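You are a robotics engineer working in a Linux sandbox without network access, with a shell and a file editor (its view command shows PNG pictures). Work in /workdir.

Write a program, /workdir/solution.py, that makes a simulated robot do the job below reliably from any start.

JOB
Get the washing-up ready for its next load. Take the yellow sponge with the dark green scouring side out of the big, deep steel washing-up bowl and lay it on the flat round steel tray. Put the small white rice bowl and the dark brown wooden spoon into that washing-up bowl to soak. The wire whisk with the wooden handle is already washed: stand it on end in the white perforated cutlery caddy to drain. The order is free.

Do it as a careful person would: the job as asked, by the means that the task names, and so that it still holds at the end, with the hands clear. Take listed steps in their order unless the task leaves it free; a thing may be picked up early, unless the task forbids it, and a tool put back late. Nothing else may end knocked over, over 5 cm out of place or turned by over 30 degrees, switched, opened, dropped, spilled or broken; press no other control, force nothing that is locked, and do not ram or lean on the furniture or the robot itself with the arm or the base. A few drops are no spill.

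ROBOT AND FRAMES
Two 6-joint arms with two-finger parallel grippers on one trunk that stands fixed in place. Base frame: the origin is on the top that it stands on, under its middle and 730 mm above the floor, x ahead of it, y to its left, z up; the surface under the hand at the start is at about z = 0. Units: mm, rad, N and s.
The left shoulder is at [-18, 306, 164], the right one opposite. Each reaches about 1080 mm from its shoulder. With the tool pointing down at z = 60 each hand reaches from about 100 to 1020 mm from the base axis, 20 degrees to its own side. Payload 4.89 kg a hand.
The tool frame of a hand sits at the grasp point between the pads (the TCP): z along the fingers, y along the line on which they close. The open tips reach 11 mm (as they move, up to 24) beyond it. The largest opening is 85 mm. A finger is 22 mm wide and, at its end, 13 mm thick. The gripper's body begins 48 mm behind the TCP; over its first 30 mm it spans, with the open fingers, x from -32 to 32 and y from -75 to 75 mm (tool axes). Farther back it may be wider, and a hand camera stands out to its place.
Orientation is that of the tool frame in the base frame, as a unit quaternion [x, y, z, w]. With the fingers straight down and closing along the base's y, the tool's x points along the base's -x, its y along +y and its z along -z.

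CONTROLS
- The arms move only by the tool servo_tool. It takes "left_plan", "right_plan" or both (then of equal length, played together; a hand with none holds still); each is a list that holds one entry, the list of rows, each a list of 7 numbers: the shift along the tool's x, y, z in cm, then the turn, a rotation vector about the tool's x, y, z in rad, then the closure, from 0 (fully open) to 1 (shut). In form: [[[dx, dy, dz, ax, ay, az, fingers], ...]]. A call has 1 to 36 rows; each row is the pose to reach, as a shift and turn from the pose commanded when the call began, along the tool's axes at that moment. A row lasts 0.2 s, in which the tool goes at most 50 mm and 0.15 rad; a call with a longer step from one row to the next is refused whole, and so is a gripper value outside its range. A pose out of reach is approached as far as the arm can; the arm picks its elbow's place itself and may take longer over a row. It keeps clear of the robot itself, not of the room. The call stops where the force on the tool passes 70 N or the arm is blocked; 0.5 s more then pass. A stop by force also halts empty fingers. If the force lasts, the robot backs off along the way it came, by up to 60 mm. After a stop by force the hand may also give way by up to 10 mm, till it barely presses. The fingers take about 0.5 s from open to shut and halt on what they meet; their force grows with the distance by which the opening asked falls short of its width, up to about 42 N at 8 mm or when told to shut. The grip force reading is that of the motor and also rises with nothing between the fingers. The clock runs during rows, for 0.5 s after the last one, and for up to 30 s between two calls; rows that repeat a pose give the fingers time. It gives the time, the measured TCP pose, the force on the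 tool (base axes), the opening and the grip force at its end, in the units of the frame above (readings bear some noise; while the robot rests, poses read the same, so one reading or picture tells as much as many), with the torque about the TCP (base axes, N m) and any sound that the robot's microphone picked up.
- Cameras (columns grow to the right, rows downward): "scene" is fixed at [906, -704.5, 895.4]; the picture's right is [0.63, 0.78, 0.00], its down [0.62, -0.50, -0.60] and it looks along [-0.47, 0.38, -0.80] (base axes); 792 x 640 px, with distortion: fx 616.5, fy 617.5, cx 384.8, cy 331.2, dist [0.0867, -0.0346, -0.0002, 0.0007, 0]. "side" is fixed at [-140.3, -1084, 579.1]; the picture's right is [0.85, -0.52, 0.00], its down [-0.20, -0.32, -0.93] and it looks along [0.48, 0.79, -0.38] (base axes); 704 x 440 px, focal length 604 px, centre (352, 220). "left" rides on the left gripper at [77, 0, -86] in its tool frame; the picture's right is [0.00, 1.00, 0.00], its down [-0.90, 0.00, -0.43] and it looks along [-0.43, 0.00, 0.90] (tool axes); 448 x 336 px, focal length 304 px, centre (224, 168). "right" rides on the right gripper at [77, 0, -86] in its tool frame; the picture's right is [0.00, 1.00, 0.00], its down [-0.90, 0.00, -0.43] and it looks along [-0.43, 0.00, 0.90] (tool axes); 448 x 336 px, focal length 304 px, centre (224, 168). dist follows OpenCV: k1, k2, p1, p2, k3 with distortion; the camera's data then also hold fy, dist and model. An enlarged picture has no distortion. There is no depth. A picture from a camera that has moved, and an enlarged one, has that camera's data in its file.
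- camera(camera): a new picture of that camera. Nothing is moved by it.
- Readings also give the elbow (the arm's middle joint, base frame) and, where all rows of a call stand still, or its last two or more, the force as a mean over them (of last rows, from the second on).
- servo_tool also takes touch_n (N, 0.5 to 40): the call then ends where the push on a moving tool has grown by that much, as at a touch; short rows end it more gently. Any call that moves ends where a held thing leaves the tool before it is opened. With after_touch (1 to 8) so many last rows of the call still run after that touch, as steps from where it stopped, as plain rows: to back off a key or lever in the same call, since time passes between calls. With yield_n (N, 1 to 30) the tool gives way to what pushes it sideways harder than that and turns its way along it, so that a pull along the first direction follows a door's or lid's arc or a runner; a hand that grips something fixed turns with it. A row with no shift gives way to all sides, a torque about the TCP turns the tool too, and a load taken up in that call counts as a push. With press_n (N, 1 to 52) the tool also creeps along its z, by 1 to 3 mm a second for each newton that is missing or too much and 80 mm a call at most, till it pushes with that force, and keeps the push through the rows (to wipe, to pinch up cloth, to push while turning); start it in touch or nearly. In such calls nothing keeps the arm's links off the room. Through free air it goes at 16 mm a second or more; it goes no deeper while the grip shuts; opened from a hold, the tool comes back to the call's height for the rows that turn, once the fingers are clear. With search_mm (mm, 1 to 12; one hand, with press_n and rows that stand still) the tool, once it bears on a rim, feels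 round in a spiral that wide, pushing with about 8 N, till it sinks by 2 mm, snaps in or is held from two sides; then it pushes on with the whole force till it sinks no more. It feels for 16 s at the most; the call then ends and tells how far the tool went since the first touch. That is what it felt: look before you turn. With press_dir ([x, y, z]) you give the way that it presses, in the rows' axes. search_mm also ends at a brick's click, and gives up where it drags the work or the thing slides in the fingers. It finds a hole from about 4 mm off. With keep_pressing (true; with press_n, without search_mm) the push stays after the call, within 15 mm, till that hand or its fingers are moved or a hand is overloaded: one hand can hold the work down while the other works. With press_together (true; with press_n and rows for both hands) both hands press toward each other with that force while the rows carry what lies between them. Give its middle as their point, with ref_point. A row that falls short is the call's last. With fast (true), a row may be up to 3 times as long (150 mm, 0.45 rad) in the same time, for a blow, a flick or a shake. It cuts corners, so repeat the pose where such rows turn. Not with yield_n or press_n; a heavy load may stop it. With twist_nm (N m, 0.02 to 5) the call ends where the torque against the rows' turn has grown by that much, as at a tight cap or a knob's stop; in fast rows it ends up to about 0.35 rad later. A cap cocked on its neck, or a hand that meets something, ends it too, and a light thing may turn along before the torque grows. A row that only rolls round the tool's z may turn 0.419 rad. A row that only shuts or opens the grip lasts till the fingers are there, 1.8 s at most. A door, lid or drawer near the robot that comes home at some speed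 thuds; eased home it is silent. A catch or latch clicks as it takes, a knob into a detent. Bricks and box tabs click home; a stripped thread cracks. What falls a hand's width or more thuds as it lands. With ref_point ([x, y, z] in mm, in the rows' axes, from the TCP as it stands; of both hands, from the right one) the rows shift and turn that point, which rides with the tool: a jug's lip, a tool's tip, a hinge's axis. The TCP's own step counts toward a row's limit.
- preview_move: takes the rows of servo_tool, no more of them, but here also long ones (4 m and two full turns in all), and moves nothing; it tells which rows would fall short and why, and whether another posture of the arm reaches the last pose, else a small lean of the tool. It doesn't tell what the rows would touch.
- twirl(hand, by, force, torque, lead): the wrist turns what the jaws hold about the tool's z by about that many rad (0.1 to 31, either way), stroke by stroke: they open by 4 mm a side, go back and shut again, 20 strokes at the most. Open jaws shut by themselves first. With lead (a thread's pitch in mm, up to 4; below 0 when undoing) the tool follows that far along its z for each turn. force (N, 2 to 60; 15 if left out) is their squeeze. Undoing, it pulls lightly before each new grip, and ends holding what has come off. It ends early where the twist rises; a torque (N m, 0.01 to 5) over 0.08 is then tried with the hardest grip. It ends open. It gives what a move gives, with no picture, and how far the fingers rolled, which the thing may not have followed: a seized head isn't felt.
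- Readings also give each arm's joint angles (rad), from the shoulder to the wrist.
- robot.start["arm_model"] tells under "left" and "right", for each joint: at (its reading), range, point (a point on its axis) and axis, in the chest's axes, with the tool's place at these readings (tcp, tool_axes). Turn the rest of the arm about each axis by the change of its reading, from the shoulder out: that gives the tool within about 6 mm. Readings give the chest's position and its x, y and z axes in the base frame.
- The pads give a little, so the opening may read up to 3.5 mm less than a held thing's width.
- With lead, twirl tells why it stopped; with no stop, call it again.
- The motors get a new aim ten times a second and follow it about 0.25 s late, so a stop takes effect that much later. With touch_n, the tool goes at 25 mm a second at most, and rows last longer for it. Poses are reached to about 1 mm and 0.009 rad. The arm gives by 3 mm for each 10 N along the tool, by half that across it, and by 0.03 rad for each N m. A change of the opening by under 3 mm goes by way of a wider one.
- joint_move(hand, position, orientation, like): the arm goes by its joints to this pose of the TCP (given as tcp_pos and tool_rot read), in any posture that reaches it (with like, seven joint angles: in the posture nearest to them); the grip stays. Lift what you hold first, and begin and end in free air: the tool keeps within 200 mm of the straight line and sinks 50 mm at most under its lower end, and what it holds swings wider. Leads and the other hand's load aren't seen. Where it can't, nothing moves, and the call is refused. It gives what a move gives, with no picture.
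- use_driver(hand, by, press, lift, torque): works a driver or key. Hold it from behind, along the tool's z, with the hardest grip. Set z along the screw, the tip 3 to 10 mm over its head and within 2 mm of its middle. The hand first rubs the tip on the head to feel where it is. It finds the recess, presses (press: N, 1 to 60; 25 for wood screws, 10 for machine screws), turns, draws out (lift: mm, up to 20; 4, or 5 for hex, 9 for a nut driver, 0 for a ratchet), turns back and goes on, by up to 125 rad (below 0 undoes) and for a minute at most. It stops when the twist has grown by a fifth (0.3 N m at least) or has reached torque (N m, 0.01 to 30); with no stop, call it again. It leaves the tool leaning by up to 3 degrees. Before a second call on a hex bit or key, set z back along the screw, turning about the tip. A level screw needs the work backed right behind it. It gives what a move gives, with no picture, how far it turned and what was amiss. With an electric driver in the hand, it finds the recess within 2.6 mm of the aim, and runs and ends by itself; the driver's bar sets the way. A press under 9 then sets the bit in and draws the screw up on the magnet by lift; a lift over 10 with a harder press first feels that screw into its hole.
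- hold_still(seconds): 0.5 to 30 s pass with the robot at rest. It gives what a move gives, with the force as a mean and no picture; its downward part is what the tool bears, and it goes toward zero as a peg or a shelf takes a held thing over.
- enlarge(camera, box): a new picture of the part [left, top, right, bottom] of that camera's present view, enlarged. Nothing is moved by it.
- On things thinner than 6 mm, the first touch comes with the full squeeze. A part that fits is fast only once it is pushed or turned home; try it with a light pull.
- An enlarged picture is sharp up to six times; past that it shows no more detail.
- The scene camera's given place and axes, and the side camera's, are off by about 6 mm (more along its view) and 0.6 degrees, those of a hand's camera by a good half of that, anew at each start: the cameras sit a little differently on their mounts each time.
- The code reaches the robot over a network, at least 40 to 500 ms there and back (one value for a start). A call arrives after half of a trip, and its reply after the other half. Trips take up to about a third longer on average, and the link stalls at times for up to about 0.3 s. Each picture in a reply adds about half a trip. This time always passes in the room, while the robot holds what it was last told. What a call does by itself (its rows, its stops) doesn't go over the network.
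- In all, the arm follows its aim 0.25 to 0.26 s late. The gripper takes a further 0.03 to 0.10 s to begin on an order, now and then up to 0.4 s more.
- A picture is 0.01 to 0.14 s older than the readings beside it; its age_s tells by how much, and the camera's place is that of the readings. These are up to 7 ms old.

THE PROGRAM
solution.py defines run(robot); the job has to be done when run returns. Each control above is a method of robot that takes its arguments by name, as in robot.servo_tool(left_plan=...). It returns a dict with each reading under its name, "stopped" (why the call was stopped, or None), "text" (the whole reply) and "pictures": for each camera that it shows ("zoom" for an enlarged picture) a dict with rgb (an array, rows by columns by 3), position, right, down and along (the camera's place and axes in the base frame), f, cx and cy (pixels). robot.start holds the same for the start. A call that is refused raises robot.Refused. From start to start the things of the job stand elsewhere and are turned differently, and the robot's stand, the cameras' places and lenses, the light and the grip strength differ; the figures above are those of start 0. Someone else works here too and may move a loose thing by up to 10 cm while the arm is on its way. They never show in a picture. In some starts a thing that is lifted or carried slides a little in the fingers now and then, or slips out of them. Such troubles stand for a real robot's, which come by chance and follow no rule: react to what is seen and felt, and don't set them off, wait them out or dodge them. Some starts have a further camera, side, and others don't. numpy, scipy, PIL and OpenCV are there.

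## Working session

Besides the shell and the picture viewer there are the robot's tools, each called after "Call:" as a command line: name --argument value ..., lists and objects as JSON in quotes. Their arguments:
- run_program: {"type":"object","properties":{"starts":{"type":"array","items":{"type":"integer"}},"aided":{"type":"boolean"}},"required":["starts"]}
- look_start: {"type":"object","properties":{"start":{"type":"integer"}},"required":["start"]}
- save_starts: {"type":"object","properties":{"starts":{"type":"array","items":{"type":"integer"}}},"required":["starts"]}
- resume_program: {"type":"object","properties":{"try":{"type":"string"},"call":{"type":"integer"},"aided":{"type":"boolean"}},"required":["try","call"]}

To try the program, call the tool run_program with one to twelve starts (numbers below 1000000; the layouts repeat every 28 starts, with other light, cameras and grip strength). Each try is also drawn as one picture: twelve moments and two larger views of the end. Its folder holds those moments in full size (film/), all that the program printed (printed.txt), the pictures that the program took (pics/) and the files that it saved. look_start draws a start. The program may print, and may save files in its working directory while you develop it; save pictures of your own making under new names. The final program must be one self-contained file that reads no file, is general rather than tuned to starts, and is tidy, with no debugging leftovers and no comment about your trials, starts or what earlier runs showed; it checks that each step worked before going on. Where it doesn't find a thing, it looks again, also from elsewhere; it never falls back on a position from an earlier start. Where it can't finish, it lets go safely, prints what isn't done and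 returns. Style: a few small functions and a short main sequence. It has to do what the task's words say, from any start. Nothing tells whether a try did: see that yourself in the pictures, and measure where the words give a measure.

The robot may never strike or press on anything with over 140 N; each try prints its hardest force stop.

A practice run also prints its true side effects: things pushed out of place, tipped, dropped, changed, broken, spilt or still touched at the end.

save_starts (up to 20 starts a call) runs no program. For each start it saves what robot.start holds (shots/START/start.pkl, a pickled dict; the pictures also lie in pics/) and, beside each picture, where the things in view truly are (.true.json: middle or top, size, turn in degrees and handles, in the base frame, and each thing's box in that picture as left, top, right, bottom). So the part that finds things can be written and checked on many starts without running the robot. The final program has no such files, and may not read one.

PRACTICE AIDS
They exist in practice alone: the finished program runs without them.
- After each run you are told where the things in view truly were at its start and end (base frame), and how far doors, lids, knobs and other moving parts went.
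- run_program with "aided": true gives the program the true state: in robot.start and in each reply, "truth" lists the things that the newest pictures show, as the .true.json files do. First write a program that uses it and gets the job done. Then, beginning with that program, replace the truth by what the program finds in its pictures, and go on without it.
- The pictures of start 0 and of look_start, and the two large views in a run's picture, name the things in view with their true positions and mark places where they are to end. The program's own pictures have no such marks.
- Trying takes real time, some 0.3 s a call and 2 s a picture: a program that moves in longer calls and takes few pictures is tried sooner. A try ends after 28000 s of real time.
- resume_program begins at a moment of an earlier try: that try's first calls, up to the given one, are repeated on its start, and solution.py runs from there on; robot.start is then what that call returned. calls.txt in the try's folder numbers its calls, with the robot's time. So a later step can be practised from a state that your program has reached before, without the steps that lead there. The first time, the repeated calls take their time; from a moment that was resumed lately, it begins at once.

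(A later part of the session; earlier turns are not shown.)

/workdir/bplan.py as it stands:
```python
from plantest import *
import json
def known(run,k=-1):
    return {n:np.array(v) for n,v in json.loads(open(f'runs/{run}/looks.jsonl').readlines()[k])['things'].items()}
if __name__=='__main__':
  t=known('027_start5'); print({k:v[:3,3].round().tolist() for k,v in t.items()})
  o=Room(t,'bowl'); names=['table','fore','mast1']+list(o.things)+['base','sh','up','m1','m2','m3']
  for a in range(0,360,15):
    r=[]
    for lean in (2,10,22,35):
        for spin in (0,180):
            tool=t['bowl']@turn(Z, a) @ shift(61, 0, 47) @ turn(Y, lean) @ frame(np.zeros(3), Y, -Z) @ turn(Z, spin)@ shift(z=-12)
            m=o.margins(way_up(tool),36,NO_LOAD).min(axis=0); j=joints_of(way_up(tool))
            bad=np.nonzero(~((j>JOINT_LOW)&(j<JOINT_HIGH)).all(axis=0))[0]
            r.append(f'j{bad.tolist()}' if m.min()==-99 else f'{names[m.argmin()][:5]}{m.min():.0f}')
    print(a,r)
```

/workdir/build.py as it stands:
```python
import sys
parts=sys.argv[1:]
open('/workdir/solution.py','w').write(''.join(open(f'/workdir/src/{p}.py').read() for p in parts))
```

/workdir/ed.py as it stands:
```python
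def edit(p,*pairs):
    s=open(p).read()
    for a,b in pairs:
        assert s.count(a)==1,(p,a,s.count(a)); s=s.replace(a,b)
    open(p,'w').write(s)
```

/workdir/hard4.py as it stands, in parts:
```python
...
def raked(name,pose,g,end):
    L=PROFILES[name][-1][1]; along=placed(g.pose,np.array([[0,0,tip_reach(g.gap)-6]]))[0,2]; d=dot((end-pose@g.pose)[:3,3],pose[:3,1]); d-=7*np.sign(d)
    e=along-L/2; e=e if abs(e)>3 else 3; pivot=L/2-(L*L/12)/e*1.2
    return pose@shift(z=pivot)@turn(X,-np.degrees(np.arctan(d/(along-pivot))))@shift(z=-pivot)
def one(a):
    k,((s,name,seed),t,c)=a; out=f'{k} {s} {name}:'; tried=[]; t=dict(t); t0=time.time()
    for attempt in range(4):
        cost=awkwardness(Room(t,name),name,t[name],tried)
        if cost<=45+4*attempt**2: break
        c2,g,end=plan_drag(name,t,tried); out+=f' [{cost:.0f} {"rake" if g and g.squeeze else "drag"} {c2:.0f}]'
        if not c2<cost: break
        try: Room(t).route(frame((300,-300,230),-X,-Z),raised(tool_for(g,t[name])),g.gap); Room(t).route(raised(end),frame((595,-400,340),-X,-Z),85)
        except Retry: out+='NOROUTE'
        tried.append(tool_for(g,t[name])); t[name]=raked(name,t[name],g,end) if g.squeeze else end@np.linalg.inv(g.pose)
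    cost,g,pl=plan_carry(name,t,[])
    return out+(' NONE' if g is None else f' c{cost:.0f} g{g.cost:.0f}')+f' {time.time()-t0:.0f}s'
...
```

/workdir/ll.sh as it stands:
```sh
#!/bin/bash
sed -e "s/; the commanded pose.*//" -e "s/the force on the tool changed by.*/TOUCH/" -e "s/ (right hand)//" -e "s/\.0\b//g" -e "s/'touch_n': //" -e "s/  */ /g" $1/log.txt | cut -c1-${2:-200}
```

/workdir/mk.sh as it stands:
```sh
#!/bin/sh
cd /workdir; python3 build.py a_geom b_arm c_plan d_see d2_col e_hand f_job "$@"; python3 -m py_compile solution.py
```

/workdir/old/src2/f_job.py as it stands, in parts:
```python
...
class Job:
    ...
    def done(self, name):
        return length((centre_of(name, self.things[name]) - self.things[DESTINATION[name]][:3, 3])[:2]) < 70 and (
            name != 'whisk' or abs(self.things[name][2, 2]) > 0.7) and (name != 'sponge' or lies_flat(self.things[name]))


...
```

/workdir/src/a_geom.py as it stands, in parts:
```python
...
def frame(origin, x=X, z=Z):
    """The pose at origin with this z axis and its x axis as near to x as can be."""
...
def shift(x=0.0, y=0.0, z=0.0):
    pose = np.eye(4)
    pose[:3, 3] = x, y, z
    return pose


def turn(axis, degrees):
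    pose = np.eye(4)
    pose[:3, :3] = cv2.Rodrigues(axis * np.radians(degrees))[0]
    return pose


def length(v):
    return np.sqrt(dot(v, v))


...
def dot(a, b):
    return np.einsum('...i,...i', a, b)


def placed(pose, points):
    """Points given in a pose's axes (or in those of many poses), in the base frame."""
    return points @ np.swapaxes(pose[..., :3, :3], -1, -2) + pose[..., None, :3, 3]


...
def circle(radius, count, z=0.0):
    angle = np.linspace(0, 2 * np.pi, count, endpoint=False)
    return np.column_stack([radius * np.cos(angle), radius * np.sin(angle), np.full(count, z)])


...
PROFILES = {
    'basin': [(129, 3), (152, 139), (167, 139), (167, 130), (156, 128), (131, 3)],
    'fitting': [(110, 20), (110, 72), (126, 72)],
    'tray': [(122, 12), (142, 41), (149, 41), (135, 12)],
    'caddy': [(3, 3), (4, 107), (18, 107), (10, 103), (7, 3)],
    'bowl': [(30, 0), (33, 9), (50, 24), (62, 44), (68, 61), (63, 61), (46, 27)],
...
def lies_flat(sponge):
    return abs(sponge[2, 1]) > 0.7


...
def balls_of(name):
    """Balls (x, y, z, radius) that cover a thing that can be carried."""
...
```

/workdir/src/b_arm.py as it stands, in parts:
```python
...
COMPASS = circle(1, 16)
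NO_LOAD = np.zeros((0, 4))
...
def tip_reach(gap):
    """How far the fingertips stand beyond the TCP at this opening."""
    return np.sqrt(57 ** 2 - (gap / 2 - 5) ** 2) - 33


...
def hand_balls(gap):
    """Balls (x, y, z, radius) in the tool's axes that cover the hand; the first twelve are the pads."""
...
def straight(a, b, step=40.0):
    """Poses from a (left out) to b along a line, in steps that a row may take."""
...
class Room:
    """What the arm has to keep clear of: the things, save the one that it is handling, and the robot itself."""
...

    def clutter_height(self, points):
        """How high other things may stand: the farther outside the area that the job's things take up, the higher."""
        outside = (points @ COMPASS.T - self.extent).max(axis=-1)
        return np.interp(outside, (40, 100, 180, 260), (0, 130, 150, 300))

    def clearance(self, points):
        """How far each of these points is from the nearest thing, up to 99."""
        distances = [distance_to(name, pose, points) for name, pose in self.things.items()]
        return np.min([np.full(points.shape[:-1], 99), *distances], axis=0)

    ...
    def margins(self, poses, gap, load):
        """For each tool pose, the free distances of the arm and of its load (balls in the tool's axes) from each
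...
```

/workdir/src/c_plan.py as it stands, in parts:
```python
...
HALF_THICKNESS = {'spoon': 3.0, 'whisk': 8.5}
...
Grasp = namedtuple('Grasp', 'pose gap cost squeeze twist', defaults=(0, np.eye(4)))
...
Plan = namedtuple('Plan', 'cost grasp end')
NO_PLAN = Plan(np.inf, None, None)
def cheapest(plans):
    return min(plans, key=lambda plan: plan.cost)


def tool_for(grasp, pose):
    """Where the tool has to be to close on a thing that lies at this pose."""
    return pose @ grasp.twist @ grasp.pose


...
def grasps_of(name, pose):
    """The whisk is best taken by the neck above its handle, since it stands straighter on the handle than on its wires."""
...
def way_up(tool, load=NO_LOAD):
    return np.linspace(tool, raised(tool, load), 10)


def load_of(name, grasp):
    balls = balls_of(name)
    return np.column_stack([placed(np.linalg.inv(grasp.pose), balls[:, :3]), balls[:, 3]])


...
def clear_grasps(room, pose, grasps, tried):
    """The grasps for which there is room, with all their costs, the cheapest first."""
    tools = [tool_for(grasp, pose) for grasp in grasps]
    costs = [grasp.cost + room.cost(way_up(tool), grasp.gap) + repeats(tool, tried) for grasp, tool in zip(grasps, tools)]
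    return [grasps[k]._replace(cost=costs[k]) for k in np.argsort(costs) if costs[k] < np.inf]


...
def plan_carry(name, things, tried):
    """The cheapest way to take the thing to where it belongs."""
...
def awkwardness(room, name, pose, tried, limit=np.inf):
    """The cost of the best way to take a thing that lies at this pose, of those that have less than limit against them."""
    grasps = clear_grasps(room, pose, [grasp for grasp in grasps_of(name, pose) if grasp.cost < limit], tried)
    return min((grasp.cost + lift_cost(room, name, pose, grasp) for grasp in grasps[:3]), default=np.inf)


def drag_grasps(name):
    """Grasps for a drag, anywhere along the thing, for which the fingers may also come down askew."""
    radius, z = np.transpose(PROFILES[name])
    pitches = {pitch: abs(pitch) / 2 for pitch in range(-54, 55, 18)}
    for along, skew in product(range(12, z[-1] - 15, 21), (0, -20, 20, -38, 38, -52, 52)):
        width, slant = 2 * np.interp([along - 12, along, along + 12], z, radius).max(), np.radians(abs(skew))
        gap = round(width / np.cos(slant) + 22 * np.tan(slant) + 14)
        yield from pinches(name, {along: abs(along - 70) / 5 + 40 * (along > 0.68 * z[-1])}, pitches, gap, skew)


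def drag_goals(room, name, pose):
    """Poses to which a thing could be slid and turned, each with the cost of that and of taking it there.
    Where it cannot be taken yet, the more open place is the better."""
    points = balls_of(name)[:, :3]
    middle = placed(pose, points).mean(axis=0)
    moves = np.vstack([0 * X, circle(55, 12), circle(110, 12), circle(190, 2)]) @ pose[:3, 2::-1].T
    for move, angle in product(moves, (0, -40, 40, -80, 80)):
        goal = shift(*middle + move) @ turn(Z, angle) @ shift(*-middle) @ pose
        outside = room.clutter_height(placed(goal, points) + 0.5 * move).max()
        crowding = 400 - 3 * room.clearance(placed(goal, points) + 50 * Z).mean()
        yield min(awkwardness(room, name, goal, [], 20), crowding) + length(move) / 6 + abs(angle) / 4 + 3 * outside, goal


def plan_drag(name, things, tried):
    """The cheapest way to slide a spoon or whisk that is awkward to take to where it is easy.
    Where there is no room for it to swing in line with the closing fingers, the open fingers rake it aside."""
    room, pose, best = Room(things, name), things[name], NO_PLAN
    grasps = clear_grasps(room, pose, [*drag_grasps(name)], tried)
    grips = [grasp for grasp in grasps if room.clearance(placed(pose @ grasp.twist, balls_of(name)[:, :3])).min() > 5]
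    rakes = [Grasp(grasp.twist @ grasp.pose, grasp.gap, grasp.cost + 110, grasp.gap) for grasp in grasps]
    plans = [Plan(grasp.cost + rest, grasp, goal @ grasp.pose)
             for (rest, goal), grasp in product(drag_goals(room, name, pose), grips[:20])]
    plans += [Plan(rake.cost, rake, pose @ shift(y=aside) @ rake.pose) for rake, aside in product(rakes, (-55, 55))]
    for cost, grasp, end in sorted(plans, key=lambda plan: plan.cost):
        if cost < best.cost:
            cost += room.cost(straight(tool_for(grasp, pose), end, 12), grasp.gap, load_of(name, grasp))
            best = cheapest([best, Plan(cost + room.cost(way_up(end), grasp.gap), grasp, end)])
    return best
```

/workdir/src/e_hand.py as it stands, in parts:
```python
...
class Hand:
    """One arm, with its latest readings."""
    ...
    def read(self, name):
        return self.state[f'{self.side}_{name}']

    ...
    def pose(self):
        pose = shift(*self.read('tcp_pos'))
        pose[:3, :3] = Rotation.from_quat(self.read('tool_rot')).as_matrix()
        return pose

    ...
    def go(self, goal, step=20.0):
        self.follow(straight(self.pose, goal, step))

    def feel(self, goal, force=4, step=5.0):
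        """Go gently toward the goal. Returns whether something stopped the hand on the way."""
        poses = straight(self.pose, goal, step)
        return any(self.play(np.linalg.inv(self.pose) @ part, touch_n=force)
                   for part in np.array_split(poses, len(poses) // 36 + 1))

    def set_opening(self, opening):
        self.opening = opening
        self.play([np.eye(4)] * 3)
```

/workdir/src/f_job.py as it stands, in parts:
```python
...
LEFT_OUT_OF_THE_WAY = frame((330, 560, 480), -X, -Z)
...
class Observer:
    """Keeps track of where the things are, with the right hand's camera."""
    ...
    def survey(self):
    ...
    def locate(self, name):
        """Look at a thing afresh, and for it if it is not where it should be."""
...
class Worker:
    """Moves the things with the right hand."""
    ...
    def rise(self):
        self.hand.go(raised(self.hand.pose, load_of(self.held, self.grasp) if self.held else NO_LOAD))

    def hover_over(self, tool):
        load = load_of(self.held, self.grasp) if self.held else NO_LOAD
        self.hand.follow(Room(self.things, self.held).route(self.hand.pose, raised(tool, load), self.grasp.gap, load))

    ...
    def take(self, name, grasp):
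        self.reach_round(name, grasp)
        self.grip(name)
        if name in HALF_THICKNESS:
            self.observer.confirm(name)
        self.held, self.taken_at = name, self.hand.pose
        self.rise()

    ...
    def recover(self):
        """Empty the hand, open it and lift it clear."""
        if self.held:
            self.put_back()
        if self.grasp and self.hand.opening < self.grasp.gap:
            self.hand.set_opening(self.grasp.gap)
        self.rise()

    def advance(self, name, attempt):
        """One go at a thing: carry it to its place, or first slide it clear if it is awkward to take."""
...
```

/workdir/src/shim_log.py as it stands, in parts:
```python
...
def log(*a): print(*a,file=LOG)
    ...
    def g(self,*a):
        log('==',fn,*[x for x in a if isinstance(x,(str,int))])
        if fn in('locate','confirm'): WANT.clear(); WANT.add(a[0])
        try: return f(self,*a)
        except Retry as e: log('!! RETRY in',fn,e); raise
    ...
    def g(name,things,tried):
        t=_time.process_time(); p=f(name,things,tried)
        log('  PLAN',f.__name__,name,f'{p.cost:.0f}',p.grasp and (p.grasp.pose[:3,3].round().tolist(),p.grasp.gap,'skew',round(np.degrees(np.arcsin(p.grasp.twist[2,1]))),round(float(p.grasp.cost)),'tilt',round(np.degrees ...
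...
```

```bash
cd /workdir && ./ll.sh runs/031_start2 200 | sed -n '/== advance sponge/,$p' | grep -v "see \(basin\|tray\|caddy\|bowl\)" | cut -c1-170 | awk '/advance bowl/{s=1} /advance whisk/{s=0} !s'
```

```text
== advance sponge 0
== locate tray
 312.4 8 [590.9, -74.7, 301.8] F [-0.7, -0.6, -0.5] gap 85.4 0.1 
 PIC 8 [ 592. -108. 413.] mount [ 2 1 -1]
 see sponge 7.8 [600, -109, 24] yaw -103
 see spoon 6.3 [331, -135, 3] yaw -74
== locate sponge
 316 5 [600.2, -74.9, 235.4] F [0.4, 0.2, 0.3] gap 85.4 0.1 
 PIC 9 [ 601. -109. 346.] mount [ 2 1 -1]
 see sponge 7.8 [599, -110, 24] yaw -105
 see spoon 8.9 [333, -135, 3] yaw -76
== advance spoon 0
== locate basin
 321.9 13 [612.3, -380.5, 333.9] F [-0.3, 0.5, 0] gap 85.4 0.1 
 PIC 10 [ 603. -412. 445.] mount [ 2 1 -1]
 see spoon 19.7 [333, -135, 3] yaw -75
== locate spoon
 327.5 16 [319.9, -103.3, 213.7] F [0.3, 0.6, -0.2] gap 85.4 0.1 
 PIC 11 [ 332. -135. 325.] mount [ 2 1 -1]
 see spoon 10.2 [331, -137, 3] yaw -73
 see whisk 11 [435, -153, 8] yaw 85
 PLAN plan_carry spoon 46 ([22, 0, 95], 28, 'skew', 0, 2, 'tilt', 0, [573, -393, 67]) 1.4s
== take spoon
 338.4 33 [330.3, -137.6, 192.6] F [0.1, -0.2, -0.3] gap 28.5 0.1 
 343.8 23 {4} [331.1, -134.5, 78.8] F [-0.6, -0.4, 0.8] gap 28.5 0.1 
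== confirm spoon
 PIC 12 [310. -62. 165.] mount [ 2 1 -1]
 see spoon 4.7 [329, -134, 3] yaw -73
 347.1 10 {4} [328.2, -132.9, 33.5] F [1.1, -0.5, -0.1] gap 28.5 0 
 350.2 13 {3} [329.6, -132.9, 23.6] F [0, 0.8, 0] gap 28.5 0.1 stopped in row 12: TOUCH
 351.3 2 [329.2, -131.8, 24.8] F [-0.1, 0.2, -0.5] gap 28.5 0.1 
 353 3 [328.1, -132.2, 24.7] F [0.1, 0.3, 0] gap 9.9 19.5 
== confirm spoon
 PIC 13 [307. -59. 111.] mount [ 2 1 -1]
 see spoon 14.3 [330, -134, 3] yaw -74
 356.6 11 [327.6, -131.7, 204.1] F [0.3, -0.8, -0.5] gap 9.9 19.8 
== put
 360.1 14 [571.8, -395.8, 241.2] F [0.4, -1.2, 0.3] gap 9.9 19.8 
 363 28 {4} [573, -393.3, 194.5] F [0.1, -0.6, 0.2] gap 0 14.7 stopped in row 11: the held thing left the tool
!! RETRY in put something stopped the hand on its way down
!! RETRY in advance something stopped the hand on its way down
== recover
 364.3 3 [573, -393.3, 194.4] F [-0.4, 0.2, -0.3] gap 0 14.7 
 365.9 3 [573, -393.3, 194.4] F [0.1, 0.6, -0.1] gap 28 0 
 367.2 3 [572.8, -392.5, 214.6] F [-0.6, -0.9, -0.7] gap 28 0 
== advance spoon 1
== locate basin
 369.8 7 [568.5, -426.7, 338.9] F [-0.5, 0, 0.1] gap 85.1 0 
 PIC 14 [ 598. -412. 450.] mount [ 2 1 -1]
 see spoon 5.9 [608, -400, 3] yaw -142
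 see whisk 2.7 [436, -148, 8] yaw 87
== locate spoon
 373.6 7 [580.5, -417, 212.1] F [0.1, 0.6, -0.4] gap 85.1 0.1 
 PIC 15 [ 610. -402. 323.] mount [ 2 1 -1]
 see spoon 1.7 [608, -400, 3] yaw -142
== advance whisk 0
== locate caddy
 436.4 9 [367.6, -375.5, 257.6] F [-0.3, 0.8, -0.1] gap 85.1 0 
 PIC 20 [ 368. -344. 369.] mount [ 2 1 -1]
 see whisk 16.9 [435, -149, 8] yaw 85
== locate whisk
 441.6 13 [423.4, -140, 229.7] F [0.5, -0.7, -0.1] gap 85.1 0.1 
 PIC 21 [ 377. -114. 332.] mount [ 2 1 -1]
 see whisk 29.6 [433, -151, 8] yaw 85
 PLAN plan_drag whisk 161 ([9, 0, 12], 68, 'skew', 0, 154, 'tilt', 0, [375, -178, 18]) 5.6s
== drag whisk
 452.5 14 [430, -181.6, 193.7] F [0.6, -0.6, 0.3] gap 68.2 0.1 
 458.3 25 {4} [427.7, -183.1, 71.9] F [-0.2, -0.7, -0.7] gap 68.2 0.1 
== confirm whisk
 PIC 22 [ 364. -226. 158.] mount [ 2 1 -1]
 see whisk 12.4 [434, -151, 8] yaw 85
 461.5 10 {4} [431.7, -182.7, 27.8] F [-0.1, 0.4, -0.6] gap 68 0 
 464.5 14 {3} [431.1, -181.9, 16.9] F [0.6, -0.8, 0.5] gap 68.1 0 stopped in row 11: TOUCH
 465.7 2 [431.1, -182.4, 17.3] F [-0.2, 0.4, 0.7] gap 68.1 0.1 
 468.8 12 {6} [374.7, -177.8, 17.2] F [-0.2, -0.3, 0.7] gap 68.1 0 
== recover
 471.5 10 [374.1, -176.6, 195] F [0.2, 0.3, -0.4] gap 68.1 0.2 
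== advance whisk 1
== locate caddy
 474.3 9 [397.9, -334.2, 256.9] F [-0.6, -0.5, -0.1] gap 85.4 0 
 PIC 23 [ 367. -341. 368.] mount [ 2 1 -1]
== locate whisk
 478.7 9 [405.5, -129.9, 226.6] F [-0.2, -0.3, 0.1] gap 85.4 0.1 
 PIC 24 [ 378. -147. 338.] mount [ 2 1 -1]
 see whisk 21.6 [433, -153, 8] yaw 85
 PLAN plan_drag whisk 163 ([10, -2, 10], 68, 'skew', 0, 158, 'tilt', 18, [372, -182, 19]) 6.3s
== drag whisk
 494.2 32 [429.2, -187.6, 194.8] F [-0.3, -0.3, 0.5] gap 68.6 0 
 500 25 {4} [427.1, -187.3, 73.2] F [-0.2, 0.2, 0.2] gap 68.6 0.1 
== confirm whisk
 PIC 25 [ 467. -163. 179.] mount [ 2 1 -1]
 see whisk 1.2 [434, -153, 8] yaw 85
 503.4 10 {4} [427.9, -185.1, 27.4] F [0, -0.9, -0.3] gap 68.6 0 
 506.2 13 {3} [428.8, -186.1, 19.3] F [-0.5, -0.3, 0.6] gap 68.6 0.1 stopped in row 11: TOUCH
 507.4 2 [428.9, -186.1, 19.3] F [-1.5, -0.2, -0.8] gap 68.6 0.1 
 510.5 12 {6} [373, -181.8, 19.2] F [1.4, 0.8, 3.7] gap 68.6 0.1 
== recover
 513.2 10 [372, -181.5, 196.1] F [-0.3, -0.2, -0.2] gap 68.6 0.1 
== advance whisk 2
== locate caddy
 516 9 [346.2, -368.1, 255.9] F [-0.4, 0.3, -0.4] gap 84.9 0 
 PIC 26 [ 368. -344. 367.] mount [ 2 1 -1]
== locate whisk
 520.7 10 [377.4, -180.3, 229] F [0.4, -0.7, -0.1] gap 84.9 0 
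 PIC 27 [ 379. -150. 340.] mount [ 2 1 -1]
 see whisk 16.9 [434, -150, 8] yaw 85
 PLAN plan_drag whisk 187 ([9, 0, 12], 68, 'skew', 0, 184, 'tilt', 0, [376, -176, 18]) 5.7s
== drag whisk
 533.6 23 [430.7, -180.7, 191.3] F [-0.2, 0.3, 0.6] gap 68.2 0 
 539.1 24 {4} [431, -180.8, 73.2] F [-0.5, 0.2, -0.3] gap 68.2 0.1 
== confirm whisk
 PIC 28 [ 368. -224. 160.] mount [ 2 1 -1]
 see whisk 10.2 [433, -151, 9] yaw 85
 542.5 10 {4} [430.1, -183.4, 26.6] F [0.7, -0.1, 0.1] gap 68.2 0.1 
 545.1 13 {3} [430.2, -182.6, 16.7] F [0.3, -1, 0.5] gap 68.2 0.2 stopped in row 10: TOUCH
 546.3 2 [430.2, -182.6, 16.8] F [-0.6, -0.3, -0.3] gap 68.2 0.1 
 549.2 11 {6} [377.4, -175.9, 16.8] F [0.7, 0.6, 2.3] gap 68.2 1 
== recover
 551.9 10 [377.4, -176.1, 192.8] F [-0.8, 0.3, 0.5] gap 68.2 0 
== advance whisk 3
== locate caddy
 554.7 9 [398.2, -334.5, 259.3] F [-0.4, 0.9, -0.4] gap 85.4 0.1 
 PIC 29 [ 368. -341. 370.] mount [ 2 1 -1]
== locate whisk
 558.7 9 [411.2, -127, 229.2] F [-0.1, 0.5, 0.3] gap 85.4 0.1 
 PIC 30 [ 385. -145. 340.] mount [ 2 1 -1]
 see whisk 18.8 [433, -153, 8] yaw 85
 PLAN plan_drag whisk 190 ([10, -2, 10], 68, 'skew', 0, 187, 'tilt', 18, [373, -182, 19]) 6.6s
== drag whisk
 570.3 11 [428.2, -187, 192.9] F [0, -0.7, 0.4] gap 68.5 0 
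 575.9 24 {4} [426.4, -186.6, 73.6] F [0.3, -0.8, 0.5] gap 68.5 0 
== confirm whisk
 PIC 31 [ 344. -242. 132.] mount [ 2 1 -1]
 see whisk 11.2 [434, -151, 9] yaw 85
 579.2 10 {4} [429.8, -183.8, 26.8] F [0.7, 0.3, 0.2] gap 68.5 0 
 581.9 12 {3} [428.1, -184.5, 19.2] F [0.2, 0.5, -0.3] gap 68.5 0.2 stopped in row 10: TOUCH
 583 2 [428.8, -184.3, 19.4] F [0.3, -0.5, 0.5] gap 68.5 0 
 586.1 12 {6} [371.4, -182.2, 19.4] F [-0.7, 0.3, -0.8] gap 68.5 0 
== recover
 588.9 10 [372.4, -180.3, 193.7] F [-1.4, -0.1, -0.2] gap 68.5 0 
== advance whisk 4
== locate caddy
 591.8 10 [394.5, -327.2, 261.1] F [0.3, -0.3, -0.3] gap 85.1 0 
 PIC 32 [ 367. -344. 372.] mount [ 2 1 -1]
== locate whisk
 596.3 9 [393.1, -122.5, 226.5] F [0, 1, -0.1] gap 85.1 0.1 
 PIC 33 [ 373. -149. 338.] mount [ 2 1 -1]
 see whisk 27.7 [433, -154, 8] yaw 85
 PLAN plan_drag whisk 198 ([9, -2, 31], 71, 'skew', 0, 193, 'tilt', 18, [375, -161, 18]) 5.4s
== drag whisk
 606.3 11 [432.9, -167.3, 193] F [0.4, 0.1, -1.1] gap 71.2 0 
 612 25 {4} [430, -165.7, 73] F [0, -1.2, 1.1] gap 71.2 0 
== confirm whisk
 PIC 34 [ 347. -221. 131.] mount [ 2 1 -1]
 see whisk 9.7 [433, -151, 8] yaw 85
 615.3 10 {4} [432, -163.6, 25.8] F [0.3, 0.7, -0.1] gap 71.2 0.1 
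 617.9 12 {3} [430.2, -163, 18.5] F [1.3, 0, -0.3] gap 71.2 0.5 stopped in row 9: TOUCH
 619 2 [430.2, -163, 18.5] F [0, -0.7, -0.4] gap 71.2 0 
 622.2 12 {6} [374.3, -160.2, 19.9] F [0.5, 0.1, -0.5] gap 71.2 0 
== recover
 624.9 10 [375.3, -159.6, 191.2] F [-0.3, -0.5, -0.3] gap 71.2 0.2 
== advance whisk 5
== locate caddy
 628.1 11 [395.3, -338.6, 259.8] F [0.6, 0.6, -0.2] gap 85.4 0.1 
 PIC 35 [ 364. -345. 370.] mount [ 2 1 -1]
== locate whisk
 632.6 9 [406.4, -129.8, 228] F [0.4, -0.6, -0.5] gap 85.4 0.1 
 PIC 36 [ 380. -147. 339.] mount [ 2 1 -1]
 see whisk 58.8 [415, -142, 8] yaw 69
 PLAN plan_drag whisk 61 ([16, 0, 12], 30, 'skew', 0, 28, 'tilt', 0, [347, -190, 25]) 6.1s
== drag whisk
 646.9 26 [406.5, -171.9, 192] F [0.1, 0.1, 0.6] gap 30.6 0 
 652.2 23 {4} [402.7, -170.8, 80.2] F [0.6, 0.8, -0.4] gap 30.6 0.1 
== confirm whisk
 PIC 37 [ 431. -100. 166.] mount [ 2 1 -1]
 see whisk 13.6 [417, -140, 8] yaw 70
 655.6 10 {4} [405.3, -170, 33.6] F [-0.3, -0.1, -0.2] gap 30.6 0 
 658.6 13 {3} [405, -170.3, 23.4] F [-1, -1.3, 1] gap 30.6 0 stopped in row 11: TOUCH
 659.7 2 [404.7, -169.6, 25.5] F [-0.7, 0.8, -0.8] gap 30.6 0.1 
 661.2 3 [404.7, -169.6, 25.4] F [-0.2, -0.5, -1.2] gap 17.9 19.7 
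 662.1 1 {4} [405.7, -169.3, 27.5] F [-0.6, 0.6, 0.5] gap 17.9 19.7 
 665.5 13 {6} [347.5, -190.3, 26.7] F [-0.2, -0.3, -0.8] gap 17.9 19.4 
== recover
 667.1 3 [347.6, -190.3, 26.7] F [-0.1, -0.9, 0.5] gap 30.2 0 
 669.8 10 [348.6, -189.9, 190.2] F [-0.2, -0.4, 0.7] gap 30.2 0 
== advance whisk 6
== locate caddy
 674.4 14 [342.7, -366.2, 261.9] F [0.3, -0.8, 0.1] gap 84.7 0.1 
 PIC 38 [ 365. -342. 373.] mount [ 2 1 -1]
 see whisk 70.6 [339, -159, 8] yaw 110
== locate whisk
 679.1 10 [339.9, -190.4, 230.5] F [0.5, 0, 0] gap 84.7 0 
 PIC 39 [ 340. -160. 342.] mount [ 2 1 -1]
 see whisk 43.7 [337, -159, 8] yaw 110
 PLAN plan_carry whisk 58 ([15, 0, 108], 24, 'skew', 0, 8, 'tilt', 45, [368, -332, 111]) 0.3s
== take whisk
 686.4 19 [308.1, -176.7, 190.8] F [-0.1, -0.2, -0.4] gap 23.9 0.1 
 690.7 18 [316, -98.1, 191.1] F [-0.1, 0.7, -0.5] gap 23.9 0.1 
 696.1 23 {4} [315.1, -100.1, 77.7] F [0, -0.4, -0.1] gap 23.9 0 
== confirm whisk
 PIC 40 [314. -96. 194.] mount [ 2 1 -1]
 see whisk 12.1 [338, -164, 8] yaw 110
 699.3 10 {4} [315.3, -101.6, 33.4] F [-0.3, 0.9, 0.2] gap 23.9 0.1 
 702 14 {3} [316.7, -101.9, 24.9] F [-0.4, 0.8, 0.5] gap 23.9 0 stopped in row 10: TOUCH
 703.2 2 [315, -102.5, 25.6] F [0, 0.5, 0.4] gap 23.9 0.1 
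 704.8 3 [315.1, -102.5, 25.6] F [-0.1, -0.4, -1.1] gap 6.1 18.7 
== confirm whisk
 PIC 41 [314. -97. 141.] mount [ 2 1 -1]
 see whisk 18.4 [339, -166, 9] yaw 110
 708.1 10 [315.7, -103, 189.7] F [0.6, -0.5, -0.4] gap 0 15.9 stopped in row 10: the held thing left the tool
!! RETRY in take stopped in row 10: the held thing left the tool
!! RETRY in advance stopped in row 10: the held thing left the tool
== recover
 709.4 3 [315.7, -103, 189.7] F [0.9, 0.5, 0.1] gap 0 15.8 
 710.9 3 [315.7, -103, 189.7] F [0.8, 0.2, -0.4] gap 24 0.1 
 712.3 3 [315, -103.1, 209.7] F [0.4, 1, 0.3] gap 24 0 
== advance whisk 7
== locate caddy
 715.8 11 [379.7, -308.9, 260.7] F [-0.7, -0.2, -1] gap 85.2 0.1 
 PIC 42 [ 369. -340. 372.] mount [ 2 1 -1]
== locate whisk
 720 9 [340.9, -134.6, 227] F [-0.5, 0.5, 0] gap 85.2 0 
 PIC 43 [ 342. -168. 338.] mount [ 2 1 -1]
 see whisk 49 [279, -104, 9] yaw 94
 PLAN plan_carry whisk 43 ([15, 0, 108], 24, 'skew', 0, 0, 'tilt', 45, [366, -334, 111]) 0.3s
== take whisk
 724.5 7 [273.7, -40.3, 191.6] F [0.3, 0.4, -0.3] gap 24.2 0.1 
 729.9 23 {4} [272.3, -38, 78.9] F [0.2, 0.6, 0.3] gap 24.2 0.1 
== confirm whisk
 PIC 44 [273. -33. 194.] mount [ 2 1 -1]
 see whisk 15.3 [278, -105, 8] yaw 94
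 733.3 10 {4} [273.8, -40.7, 31.8] F [0.1, 0.3, -0.5] gap 24.2 0.1 
 735.6 12 {3} [274, -40.3, 24.7] F [-0.4, 0.1, 0.6] gap 24.2 0.1 stopped in row 8: TOUCH
 736.8 2 [273, -40.8, 25.6] F [0.2, 0.3, -0.2] gap 24.2 0.1 
 738.3 3 [273.2, -41.3, 25.6] F [-0.3, -0.3, 0] gap 5.8 18.1 
== confirm whisk
 PIC 45 [274. -36. 141.] mount [ 2 1 -1]
 see whisk 16 [279, -108, 9] yaw 94
 741.6 10 [272.4, -40.3, 194.8] F [-0.3, 0.4, 0.1] gap 5.8 18.3 
== put
 748.8 32 [366.5, -333, 281.4] F [0.9, 0, -0.2] gap 5.8 18.6 
 754.9 27 {4} [366.2, -334.6, 145.7] F [-0.4, -0.4, -0.5] gap 5.8 18.6 
 756.6 5 {4} [365.9, -333.7, 123.6] F [-0.5, 0.2, -0.9] gap 5.8 18.1 
 759.9 18 {2} [365, -334.4, 109.4] F [0, 0.5, 0.7] gap 5.8 18.5 stopped in row 13: TOUCH
 761.5 3 [365, -334.4, 109.4] F [0.5, 0.3, 0.2] gap 23.9 0.1 
 763.5 6 [363.5, -302.5, 141.4] F [0.5, -0.2, -0.3] gap 23.9 0 
 765 4 [363.7, -302.7, 189.7] F [-0.2, 0, -0.3] gap 23.9 0.2 
== locate whisk
 769.6 19 [344.9, -367.5, 263.4] F [-0.3, -0.1, -0.6] gap 84.7 0 
 PIC 46 [ 367. -344. 374.] mount [ 2 1 -1]
 see whisk inf [368, -340, 44] yaw 0
 773.5 7 [343.4, -367.7, 362.3] F [0.2, -1.1, -0.7] gap 84.7 0.1 
```

```bash
cd /workdir && export OMP_NUM_THREADS=1 OPENBLAS_NUM_THREADS=1 && python3 - <<'E'
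from ed import edit
edit('src/c_plan.py',
("""def plan_drag(name, things, tried):""","""def rakes(name, pose, grasp):
    \"\"\"Ways to push the thing aside with the finger that comes down beside it for this grasp, without closing.\"\"\"
    rake = Grasp(grasp.twist @ grasp.pose, grasp.gap, grasp.cost + 110, grasp.gap)
    up, across, along = placed(rake.pose, hand_balls(rake.gap)[:12, :3]).T
    beside = (up < up.min() + 4) & (along > 5) & (along < PROFILES[name][-1][1] - 5)
    return [Plan(rake.cost, rake, pose @ shift(y=-55 * side) @ rake.pose) for side in np.unique(np.sign(across[beside]))]


def plan_drag(name, things, tried):"""),
("""    rakes = [Grasp(grasp.twist @ grasp.pose, grasp.gap, grasp.cost + 110, grasp.gap) for grasp in grasps]
""",""),
("""    plans += [Plan(rake.cost, rake, pose @ shift(y=aside) @ rake.pose) for rake, aside in product(rakes, (-55, 55))]
""","""    plans += [plan for grasp in grasps for plan in rakes(name, pose, grasp)]
"""))
edit('hard4.py',("""along=placed(g.pose,np.array([[0,0,tip_reach(g.gap)-6]]))[0,2]; d=dot((end-pose@g.pose)[:3,3],pose[:3,1]); d-=7*np.sign(d)
""","""d=dot((end-pose@g.pose)[:3,3],pose[:3,1]); d-=14*np.sign(d)
    P=placed(g.pose,hand_balls(g.gap)[:12,:3]); P=P[P[:,1]*d<0]; along=np.clip(P[P[:,0].argmin(),2],5,L-5)
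"""))
E
time python3 hard4.py
```

```text
1 4 spoon: [inf drag inf] NONE 15s
2 10 whisk: [inf drag inf] NONE 7s
3 12 whisk: [inf drag inf] NONE 8s
10 0 whisk: [inf rake 160] [150 drag 202] c166 g150 17s
14 17 spoon: [inf drag inf] NONE 21s
19 10 whisk: [inf drag 273] [150 drag 19] c51 g3 15s
23 17 spoon: [inf drag inf] NONE 24s
24 2 whisk: [inf rake 277] [inf drag 63] c69 g3 17s
27 10 whisk: [inf drag 209] [150 drag 31] c63 g15 16s
30 17 spoon: [inf rake 167] [122 drag 85] c130 g35 42s
31 0 whisk: [inf drag inf] NONE 8s
35 12 whisk: [inf drag inf] NONE 8s
39 21 spoon: [inf rake 164] c88 g36 27s
43 4 spoon: [inf rake 248] [87 drag 76] c70 g18 48s
52 18 whisk: [inf drag inf] NONE 8s
56 17 spoon: [inf drag 185] [92 drag 66] c61 g18 51s
61 6 whisk: [inf drag inf] NONE 8s
62 12 whisk: [inf rake 229] [inf drag 69] c36 g0 18s
63 13 spoon: [inf drag inf] NONE 23s
68 10 whisk: [inf drag inf] NONE 8s
69 13 spoon: [inf drag inf] NONE 22s
72 17 spoon: [inf drag inf] NONE 22s
74 23 whisk: [inf drag inf] NONE 8s
79 17 spoon: [inf drag 169] [inf drag 69] c62 g18 50s
86 10 whisk: [inf drag 234] [150 drag 40] c52 g4 16s
89 26 spoon: [inf drag 209] c72 g21 32s
90 0 whisk: [inf drag inf] NONE 9s
97 17 spoon: [inf drag 170] c48 g0 26s
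100 11 spoon: [inf drag inf] NONE 27s
113 22 whisk: [inf drag inf] NONE 7s
114 1 whisk: [inf drag inf] NONE 8s
116 4 spoon: [inf drag inf] NONE 19s
118 11 spoon: [inf drag inf] NONE 26s
119 12 whisk: [inf rake 278] [inf drag 96] c76 g12 16s
121 2 whisk: [inf drag 135] c44 g1 9s
125 2 whisk: [inf rake 274] [inf drag 93] c68 g3 17s
127 10 whisk: [inf drag inf] NONE 8s
128 12 whisk: [inf drag inf] NONE 7s
131 4 spoon: [inf rake 248] [106 drag 84] c70 g18 44s
135 17 spoon: [inf drag 174] c49 g1 25s
137 1 whisk: [inf drag inf] NONE 8s
140 10 whisk: [inf drag 251] [150 drag 41] c87 g28 17s
144 2 whisk: [inf drag inf] NONE 9s
145 33 whisk: [inf drag 103] c66 g5 9s
146 25 spoon: [inf drag inf] NONE 28s
real	7m20.407s
user	14m2.349s
sys	0m1.267s
```

```bash
cd /workdir && export OMP_NUM_THREADS=1 OPENBLAS_NUM_THREADS=1 && cp src/c_plan.py /tmp/c_plan_rake.py && python3 - <<'E'
s=open('src/c_plan.py').read()
a=s.index('def drag_goals('); 
s=s[:a]+'''def drag_goals(name, pose):
    """Poses to which a thing could be slid and turned, each with the cost of that."""
    middle = placed(pose, balls_of(name)[:, :3]).mean(axis=0)
    moves = np.vstack([0 * X, circle(55, 12), circle(110, 12), circle(190, 2)]) @ pose[:3, 2::-1].T
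    for move, angle in product(moves, (0, -40, 40, -80, 80)):
        yield length(move) / 6 + abs(angle) / 4, shift(*middle + move) @ turn(Z, angle) @ shift(*-middle) @ pose


def prospect(room, name, goal):
    """The cost of taking a thing once it has been slid there. Where that is not possible yet, open places are better."""
    points = placed(goal, balls_of(name)[:, :3])
    crowding = 400 - 3 * room.clearance(points + 50 * Z).mean()
    return min(awkwardness(room, name, goal, [], 20), crowding) + 3 * room.clutter_height(points, 40).max()


def drags(room, name, pose, tried):
    """Ways to grip a lying spoon or whisk and slide it, without the cost of the slide."""
    grasps = [grasp for grasp in clear_grasps(room, pose, [*drag_grasps(name)], tried)
              if room.clearance(placed(pose @ grasp.twist, balls_of(name)[:, :3])).min() > 5][:20]
    for effort, goal in drag_goals(name, pose) if grasps else []:
        cost = effort + prospect(room, name, goal)
        yield from (Plan(grasp.cost + cost, grasp, goal @ grasp.pose) for grasp in grasps)


def pushes(room, name, pose, tried):
    """Ways to push it lengthwise with the shut fingers instead, which needs less room beside it."""
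    for along, way in ((-26, Z), (PROFILES[name][-1][1] + 26, -Z)):
        tips = [Grasp(shift(1 - HALF_THICKNESS[name], 0, along) @ turn(X, side + skew) @ turn(Y, pitch) @ frame(np.zeros(3), Z, -X)
                      @ shift(-11 * np.sign(pitch), 0, -tip_reach(0)) @ turn(Z, spin), 0, 90 + abs(skew) + pitch / 2)
                for side, skew, pitch, spin in product(range(0, 360, 90), (0, -25, 25), (0, 20, 40), (0, 180))]
        for stroke in (40, 60, 85, 120):
            goal = pose @ shift(*stroke * way)
            cost = prospect(room, name, goal @ shift(*-14 * way))
            yield from (Plan(tip.cost + cost, tip, goal @ tip.pose) for tip in clear_grasps(room, pose, tips, tried))


def plan_drag(name, things, tried):
    """The cheapest way to slide a spoon or whisk that is awkward to take to where it is easy."""
    room, pose, best = Room(things, name), things[name], NO_PLAN
    plans = [*drags(room, name, pose, tried), *pushes(room, name, pose, tried)]
    for cost, grasp, end in sorted(plans, key=lambda plan: plan.cost):
        if cost < best.cost:
            cost += room.cost(straight(tool_for(grasp, pose), end, 12), grasp.gap, load_of(name, grasp))
            best = cheapest([best, Plan(cost + room.cost(way_up(end), grasp.gap), grasp, end)])
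    return best
'''
open('src/c_plan.py','w').write(s)
from ed import edit
edit('src/b_arm.py',("def clutter_height(self, points):","def clutter_height(self, points, radius=0):"),("outside = (points @ COMPASS.T - self.extent).max(axis=-1)","outside = (points @ COMPASS.T - self.extent).max(axis=-1) + radius"))
edit('hard4.py',('"rake" if g and g.squeeze else','"push" if g and not g.gap else'),("raked(name,t[name],g,end) if g.squeeze else end@np.linalg.inv(g.pose)","end@np.linalg.inv(g.pose)@shift(z=14*np.sign(g.pose[2,3]-100)*(g.gap==0))"))
E
python3 - <<'E'
from plantest import *
for p in (0,20,40):
    T=shift(1-3,0,-26)@turn(X,0)@turn(Y,p)@frame(np.zeros(3),Z,-X)@shift(-11*np.sign(p),0,-tip_reach(0))
    print(p,placed(T,np.array([[11,0,tip_reach(0)],[-11,0,tip_reach(0)]])).round(1))
E
time python3 hard4.py
```

```text
0 [[ -2.   0. -15.]
 [ -2.   0. -37.]]
20 [[ -2.    0.  -26. ]
 [ -9.5   0.  -46.7]]
40 [[ -2.    0.  -26. ]
 [-16.1   0.  -42.9]]
1 4 spoon: [inf push 313] [inf push 300] [inf push 413] [inf push 330] NONE 94s
2 10 whisk: [inf push 461] [inf drag inf] NONE 13s
3 12 whisk: [inf push 403] [inf drag 308] [150 drag 19] c36 g0 26s
10 0 whisk: [inf drag 273] [150 drag 15] c74 g5 21s
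14 17 spoon: [inf drag inf] NONE 24s
19 10 whisk: [inf drag 273] [150 drag 19] c51 g3 21s
23 17 spoon: [inf drag inf] NONE 26s
24 2 whisk: [inf push 227] [55 drag 34] c43 g0 18s
27 10 whisk: [inf drag 209] [150 drag 31] c63 g15 22s
30 17 spoon: [inf drag 230] c59 g16 26s
31 0 whisk: [inf push 456] [inf push 459] [inf push 473] [inf push 489] NONE 26s
35 12 whisk: [inf push 504] [inf push 535] [inf drag inf] NONE 20s
39 21 spoon: [inf push 215] c85 g41 26s
43 4 spoon: [inf push 287] [inf push 291] [inf push 333] [inf drag 418] NONE 92s
52 18 whisk: [inf push 530] [inf push 556] [inf drag 217] c40 g2 17s
56 17 spoon: [inf drag 185] [92 drag 66] c61 g18 38s
61 6 whisk: [inf drag inf] NONE 5s
62 12 whisk: [inf push 389] [inf drag 214] c120 g57 12s
63 13 spoon: [inf drag inf] NONE 18s
68 10 whisk: [inf push 397] [inf push 422] [inf drag inf] NONE 12s
69 13 spoon: [inf drag inf] NONE 16s
72 17 spoon: [inf drag inf] NONE 4s
74 23 whisk: [inf push 475] [inf push 494] [inf push 550] [inf drag 167] c43 g3 19s
79 17 spoon: [inf drag 169] [inf drag 69] c62 g18 42s
86 10 whisk: [inf drag 234] [150 drag 40] c52 g4 18s
89 26 spoon: [inf push 205] c46 g2 31s
90 0 whisk: [inf push 448] [inf drag 89] c40 g3 13s
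97 17 spoon: [inf drag 170] c48 g0 22s
100 11 spoon: [inf push 200] c44 g2 7s
113 22 whisk: [inf push 577] [inf drag inf] NONE 14s
114 1 whisk: [inf push 438] [inf drag 28] c35 g0 12s
116 4 spoon: [inf push 294] [inf push 273] [inf push 383] [inf push 303] NONE 72s
118 11 spoon: [inf push 127] c59 g9 7s
119 12 whisk: [inf push 372] [inf drag 169] [62 drag 16] c48 g12 21s
121 2 whisk: [inf drag 135] c44 g1 9s
125 2 whisk: [inf push 513] [inf drag inf] NONE 10s
127 10 whisk: [inf drag inf] NONE 5s
128 12 whisk: [inf push 435] [inf push 443] [inf drag 367] [150 drag 22] c36 g0 24s
131 4 spoon: [inf push 280] [inf push 299] [inf push 330] [inf push 410] NONE 75s
135 17 spoon: [inf drag 174] c49 g1 18s
137 1 whisk: [inf drag inf] NONE 5s
140 10 whisk: [inf drag 251] [150 drag 41] c87 g28 13s
144 2 whisk: [inf drag inf] NONE 6s
145 33 whisk: [inf drag 103] c66 g5 7s
146 25 spoon: [inf push 455] [inf push 492] [inf push 604] [inf drag inf] NONE 19s
real	8m45.583s
user	17m12.355s
sys	0m0.733s
```

```bash
cd /workdir && export OMP_NUM_THREADS=1 OPENBLAS_NUM_THREADS=1 && cp src/c_plan.py old/c_plan_push.py && cp /tmp/c_plan_rake.py src/c_plan.py && python3 - <<'E'
from ed import edit
edit('src/b_arm.py',("def clutter_height(self, points, radius=0):","def clutter_height(self, points):"),(".max(axis=-1) + radius",".max(axis=-1)"))
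edit('src/c_plan.py',("(along > 5) & (along < PROFILES[name][-1][1] - 5)","(along > 0) & (along < PROFILES[name][-1][1])"),
("range(12, z[-1] - 15, 21)","[5, *range(14, z[-1] - 5, 19)]"),("22 * np.tan(slant) + 14)","22 * np.tan(slant) + 12)"))
edit('hard4.py',('"push" if g and not g.gap else','"rake" if g and g.squeeze else'),("end@np.linalg.inv(g.pose)@shift(z=14*np.sign(g.pose[2,3]-100)*(g.gap==0))","raked(name,t[name],g,end) if g.squeeze else end@np.linalg.inv(g.pose)"))
E
time python3 hard4.py > /tmp/h4.txt; cat /tmp/h4.txt; grep -c NONE /tmp/h4.txt
```

```text
1 4 spoon: [inf drag inf] NONE 14s
2 10 whisk: [inf drag inf] NONE 5s
3 12 whisk: [inf rake 228] [151 drag 32] c37 g1 12s
10 0 whisk: [inf rake 151] [150 drag 200] c166 g150 13s
14 17 spoon: [inf drag inf] NONE 15s
19 10 whisk: [inf drag 260] [150 drag 19] c51 g3 10s
23 17 spoon: [inf drag inf] NONE 15s
24 2 whisk: [inf drag 152] c45 g0 6s
27 10 whisk: [inf drag 206] [155 drag 9] c47 g12 11s
30 17 spoon: [inf rake 166] [122 drag 84] c130 g35 28s
31 0 whisk: [inf rake 188] [240 rake 188] [inf drag 128] c37 g3 18s
35 12 whisk: [inf drag inf] NONE 5s
39 21 spoon: [inf drag 159] c46 g2 17s
43 4 spoon: [inf rake 215] [56 drag 77] c131 g56 29s
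52 18 whisk: [inf drag inf] NONE 5s
56 17 spoon: [inf drag 166] [92 drag 66] c61 g18 30s
61 6 whisk: [inf drag inf] NONE 5s
62 12 whisk: [inf drag 206] c64 g18 6s
63 13 spoon: [inf drag inf] NONE 14s
68 10 whisk: [inf drag 289] [150 drag 19] c51 g3 10s
69 13 spoon: [inf rake 293] [inf drag 172] c77 g24 29s
72 17 spoon: [inf drag inf] NONE 13s
74 23 whisk: [inf drag inf] NONE 7s
79 17 spoon: [inf rake 151] [98 drag 64] c61 g18 29s
86 10 whisk: [inf drag 224] [150 drag 40] c52 g4 10s
89 26 spoon: [inf drag 147] c53 g2 19s
90 0 whisk: [inf rake 215] [153 drag 186] c168 g153 13s
97 17 spoon: [inf drag 175] c48 g0 17s
100 11 spoon: [inf drag 171] c44 g2 20s
113 22 whisk: [inf drag inf] NONE 5s
114 1 whisk: [inf rake 188] [241 drag 30] c36 g0 11s
116 4 spoon: [inf drag inf] NONE 13s
118 11 spoon: [inf drag 232] c47 g0 19s
119 12 whisk: [inf drag 149] c36 g0 6s
121 2 whisk: [inf drag 95] c44 g1 6s
125 2 whisk: [inf drag 184] c43 g0 6s
127 10 whisk: [inf drag inf] NONE 5s
128 12 whisk: [inf drag inf] NONE 5s
131 4 spoon: [inf rake 223] [63 drag 83] c137 g63 27s
135 17 spoon: [inf drag 173] c49 g1 16s
137 1 whisk: [inf drag inf] NONE 5s
140 10 whisk: [inf drag 236] [150 drag 41] c87 g28 10s
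144 2 whisk: [inf rake 233] [246 drag 41] c43 g0 11s
145 33 whisk: [inf drag 93] c66 g5 5s
146 25 spoon: [inf drag inf] NONE 17s
16
real	5m5.119s
user	9m47.545s
sys	0m0.738s
```

```bash
cd /workdir && export OMP_NUM_THREADS=1 OPENBLAS_NUM_THREADS=1 && python3 - <<'E'
from ed import edit
edit('src/c_plan.py',("40 * (along > 0.68 * z[-1])","60 * (along > 0.68 * z[-1])"))
E
cat > /tmp/s.py <<'E'
import sys; sys.path.insert(0,'/workdir')
from bplan import *
t=known('029_start4'); p=plan_carry('sponge',t,[]); print('029s4',p.cost,p.grasp and (p.grasp.cost,p.grasp.pose[:3,3].round(),np.degrees(np.arccos(-(t['sponge']@p.grasp.pose)[2,2])).round()))
for across in (0,40,55,65,72,78):
    row=[]
    for yaw in (0,45,90,135,180,270):
        for along in (0,25):
            if np.hypot(across+36,along+58)>130: continue
            t['sponge']=t['basin']@turn(Z,yaw)@shift(along,across,17)@turn(X,-90); p=plan_carry('sponge',t,[])
            row.append('NONE' if p.grasp is None else f'{p.grasp.cost:.0f}/{np.degrees(np.arccos(-(t["sponge"]@p.grasp.pose)[2,2])):.0f}')
    print(across,row)
room=Room(t,'sponge'); names=['table','fore','mast1']+['sh_'+n for n in room.things]+list(room.things)+['base','sh','up','m1','m2','m3']
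t['sponge']=t['basin']@shift(0,72,17)@turn(X,-90)
for g in grasps_of('sponge',t['sponge'])[:10:2]:
    m=room.margins(way_up(t['sponge']@g.pose),g.gap,NO_LOAD)[:,names.index('basin')]; T=t['sponge']@g.pose; print(m.round(), (placed(T,np.array([[0,42.5,11],[0,-42.5,11]]))-t['sponge'][:3,3]*(1,1,0)).round()[:,1:].tolist())
E
python3 /tmp/s.py
```

```text
029s4 inf None
0 ['33/8', '33/8', 'NONE', 'NONE', 'NONE', '47/8', '98/17', '97/8', '33/8', '47/8', 'NONE', 'NONE']
40 ['44/0', '56/0', '35/16', '129/15', '19/0', '105/8', 'NONE', 'NONE', 'NONE', 'NONE', '18/0', '6/0']
55 ['NONE', 'NONE', '116/8', 'NONE', '31/8', 'NONE', '62/0', '126/15', 'NONE', 'NONE', '37/16', '25/16']
65 ['NONE', 'NONE', '52/16', '51/8', '63/8', '75/16']
72 ['NONE', 'NONE', '135/16', '58/16', '99/16', 'NONE']
78 ['NONE', 'NONE', 'NONE', '81/16', '70/16', 'NONE']
[-99. -99. -99. -99. -99. -99. -99. -99. -99. -99.] [[-42.0, 12.0], [42.0, 12.0]]
[-99. -99. -99. -99. -99. -99. -99. -99. -99. -99.] [[-41.0, 18.0], [43.0, 6.0]]
[ 1.  4.  7. 10. 16. 23. 26. 33. 46. 62.] [[-43.0, 6.0], [41.0, 18.0]]
[-99. -99. -99. -99. -99. -99. -99. -99. -99. -99.] [[-39.0, 23.0], [43.0, -1.0]]
[12. 15. 18. 22. 25. 28. 32. 41. 56. 73.] [[-43.0, -1.0], [39.0, 23.0]]
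```

```bash
cd /workdir && export OMP_NUM_THREADS=1 OPENBLAS_NUM_THREADS=1 && sed -i "s/^t=known('029_start4');/t=known('029_start4'); t0=known('029_start4',9); t['bowl'],t['spoon'],t['whisk']=t0['bowl'],t0['spoon'],t0['whisk'];/" /tmp/s.py && python3 /tmp/s.py | head -7
```

```text
029s4 189.73469030282516 (np.float64(89.22745323181152), array([-24.,  -5.,  -5.]), np.float64(16.0))
0 ['0/0', '0/0', '0/0', '0/0', '0/0', '0/0', '0/0', '0/0', '0/0', '0/0', '0/0', '0/0']
40 ['0/0', '0/0', '0/0', '0/0', '0/0', '0/0', '0/0', '0/0', '0/0', '0/0', '0/0', '0/0']
55 ['9/8', '13/8', '9/8', '13/8', '9/8', '13/8', '9/8', '13/8', '9/8', '13/8', '9/8', '13/8']
65 ['16/16', '16/16', '16/16', '16/16', '16/16', '16/16']
72 ['25/16', '25/16', '25/16', '25/16', '25/16', '25/16']
78 ['50/16', '50/16', '50/16', '50/16', '50/16', '50/16']
```

```bash
cd /workdir && cat > src/shim_flat.py <<'E'

def run(robot):
    hand = Hand(robot, 'right'); ob = Observer(robot, hand); w = Worker(hand, ob); T = ob.things
    Hand(robot, 'left').go(LEFT_OUT_OF_THE_WAY, 40); ob.survey()
    def finish():
        w.tried.clear()
        for k in range(6):
            if 'sponge' in ob.done: log('TRIAL done after', k); return
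            try: w.advance('sponge', k)
            except Retry as e: log('TRIAL retry', e); w.recover()
        log('TRIAL NOT done')
    finish()
    rng = np.random.default_rng(int(abs(T['bowl'][0, 3])))
    for across in (58, 68, 76):
        ob.done.clear(); ob.locate('sponge'); yaw = rng.choice([90, 135, 180, 225, 270, 45])
        want = T['basin'] @ turn(Z, yaw) @ shift(0, across, 19) @ turn(X, 90 * np.sign(T['sponge'][2, 1]))
        options = []
        for flip in (0, 180):
            goal = want @ turn(Y, flip)
            for g in grasps_of('sponge', T['sponge']):
                if abs(g.pose[0, 3]) < 1 and abs(g.pose[0, 2]) < .01:
                    options.append((Room(T, 'sponge').cost(way_up(goal @ g.pose), 70) + Room(T, 'sponge').cost(way_up(T['sponge'] @ g.pose), 85) + g.cost, len(options), g, goal))
        c, _, g, goal = min(options)
        try:
            w.take('sponge', g); w.hover_over(goal @ g.pose); hand.feel(shift(z=3) @ goal @ g.pose); hand.set_opening(76); w.held = None; w.rise(); T['sponge'] = goal
        except Retry as e: log('TRIAL setup failed', e); w.recover()
        ob.locate('sponge'); rel = np.linalg.inv(T['sponge']) @ T['basin']
        log('TRIAL across', across, 'yaw', yaw, 'flat', lies_flat(T['sponge']), 'basin centre in sponge axes', rel[:3, 3].round()); finish()
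E
./mk.sh shim_log shim_flat
```

```text
(no output)
```

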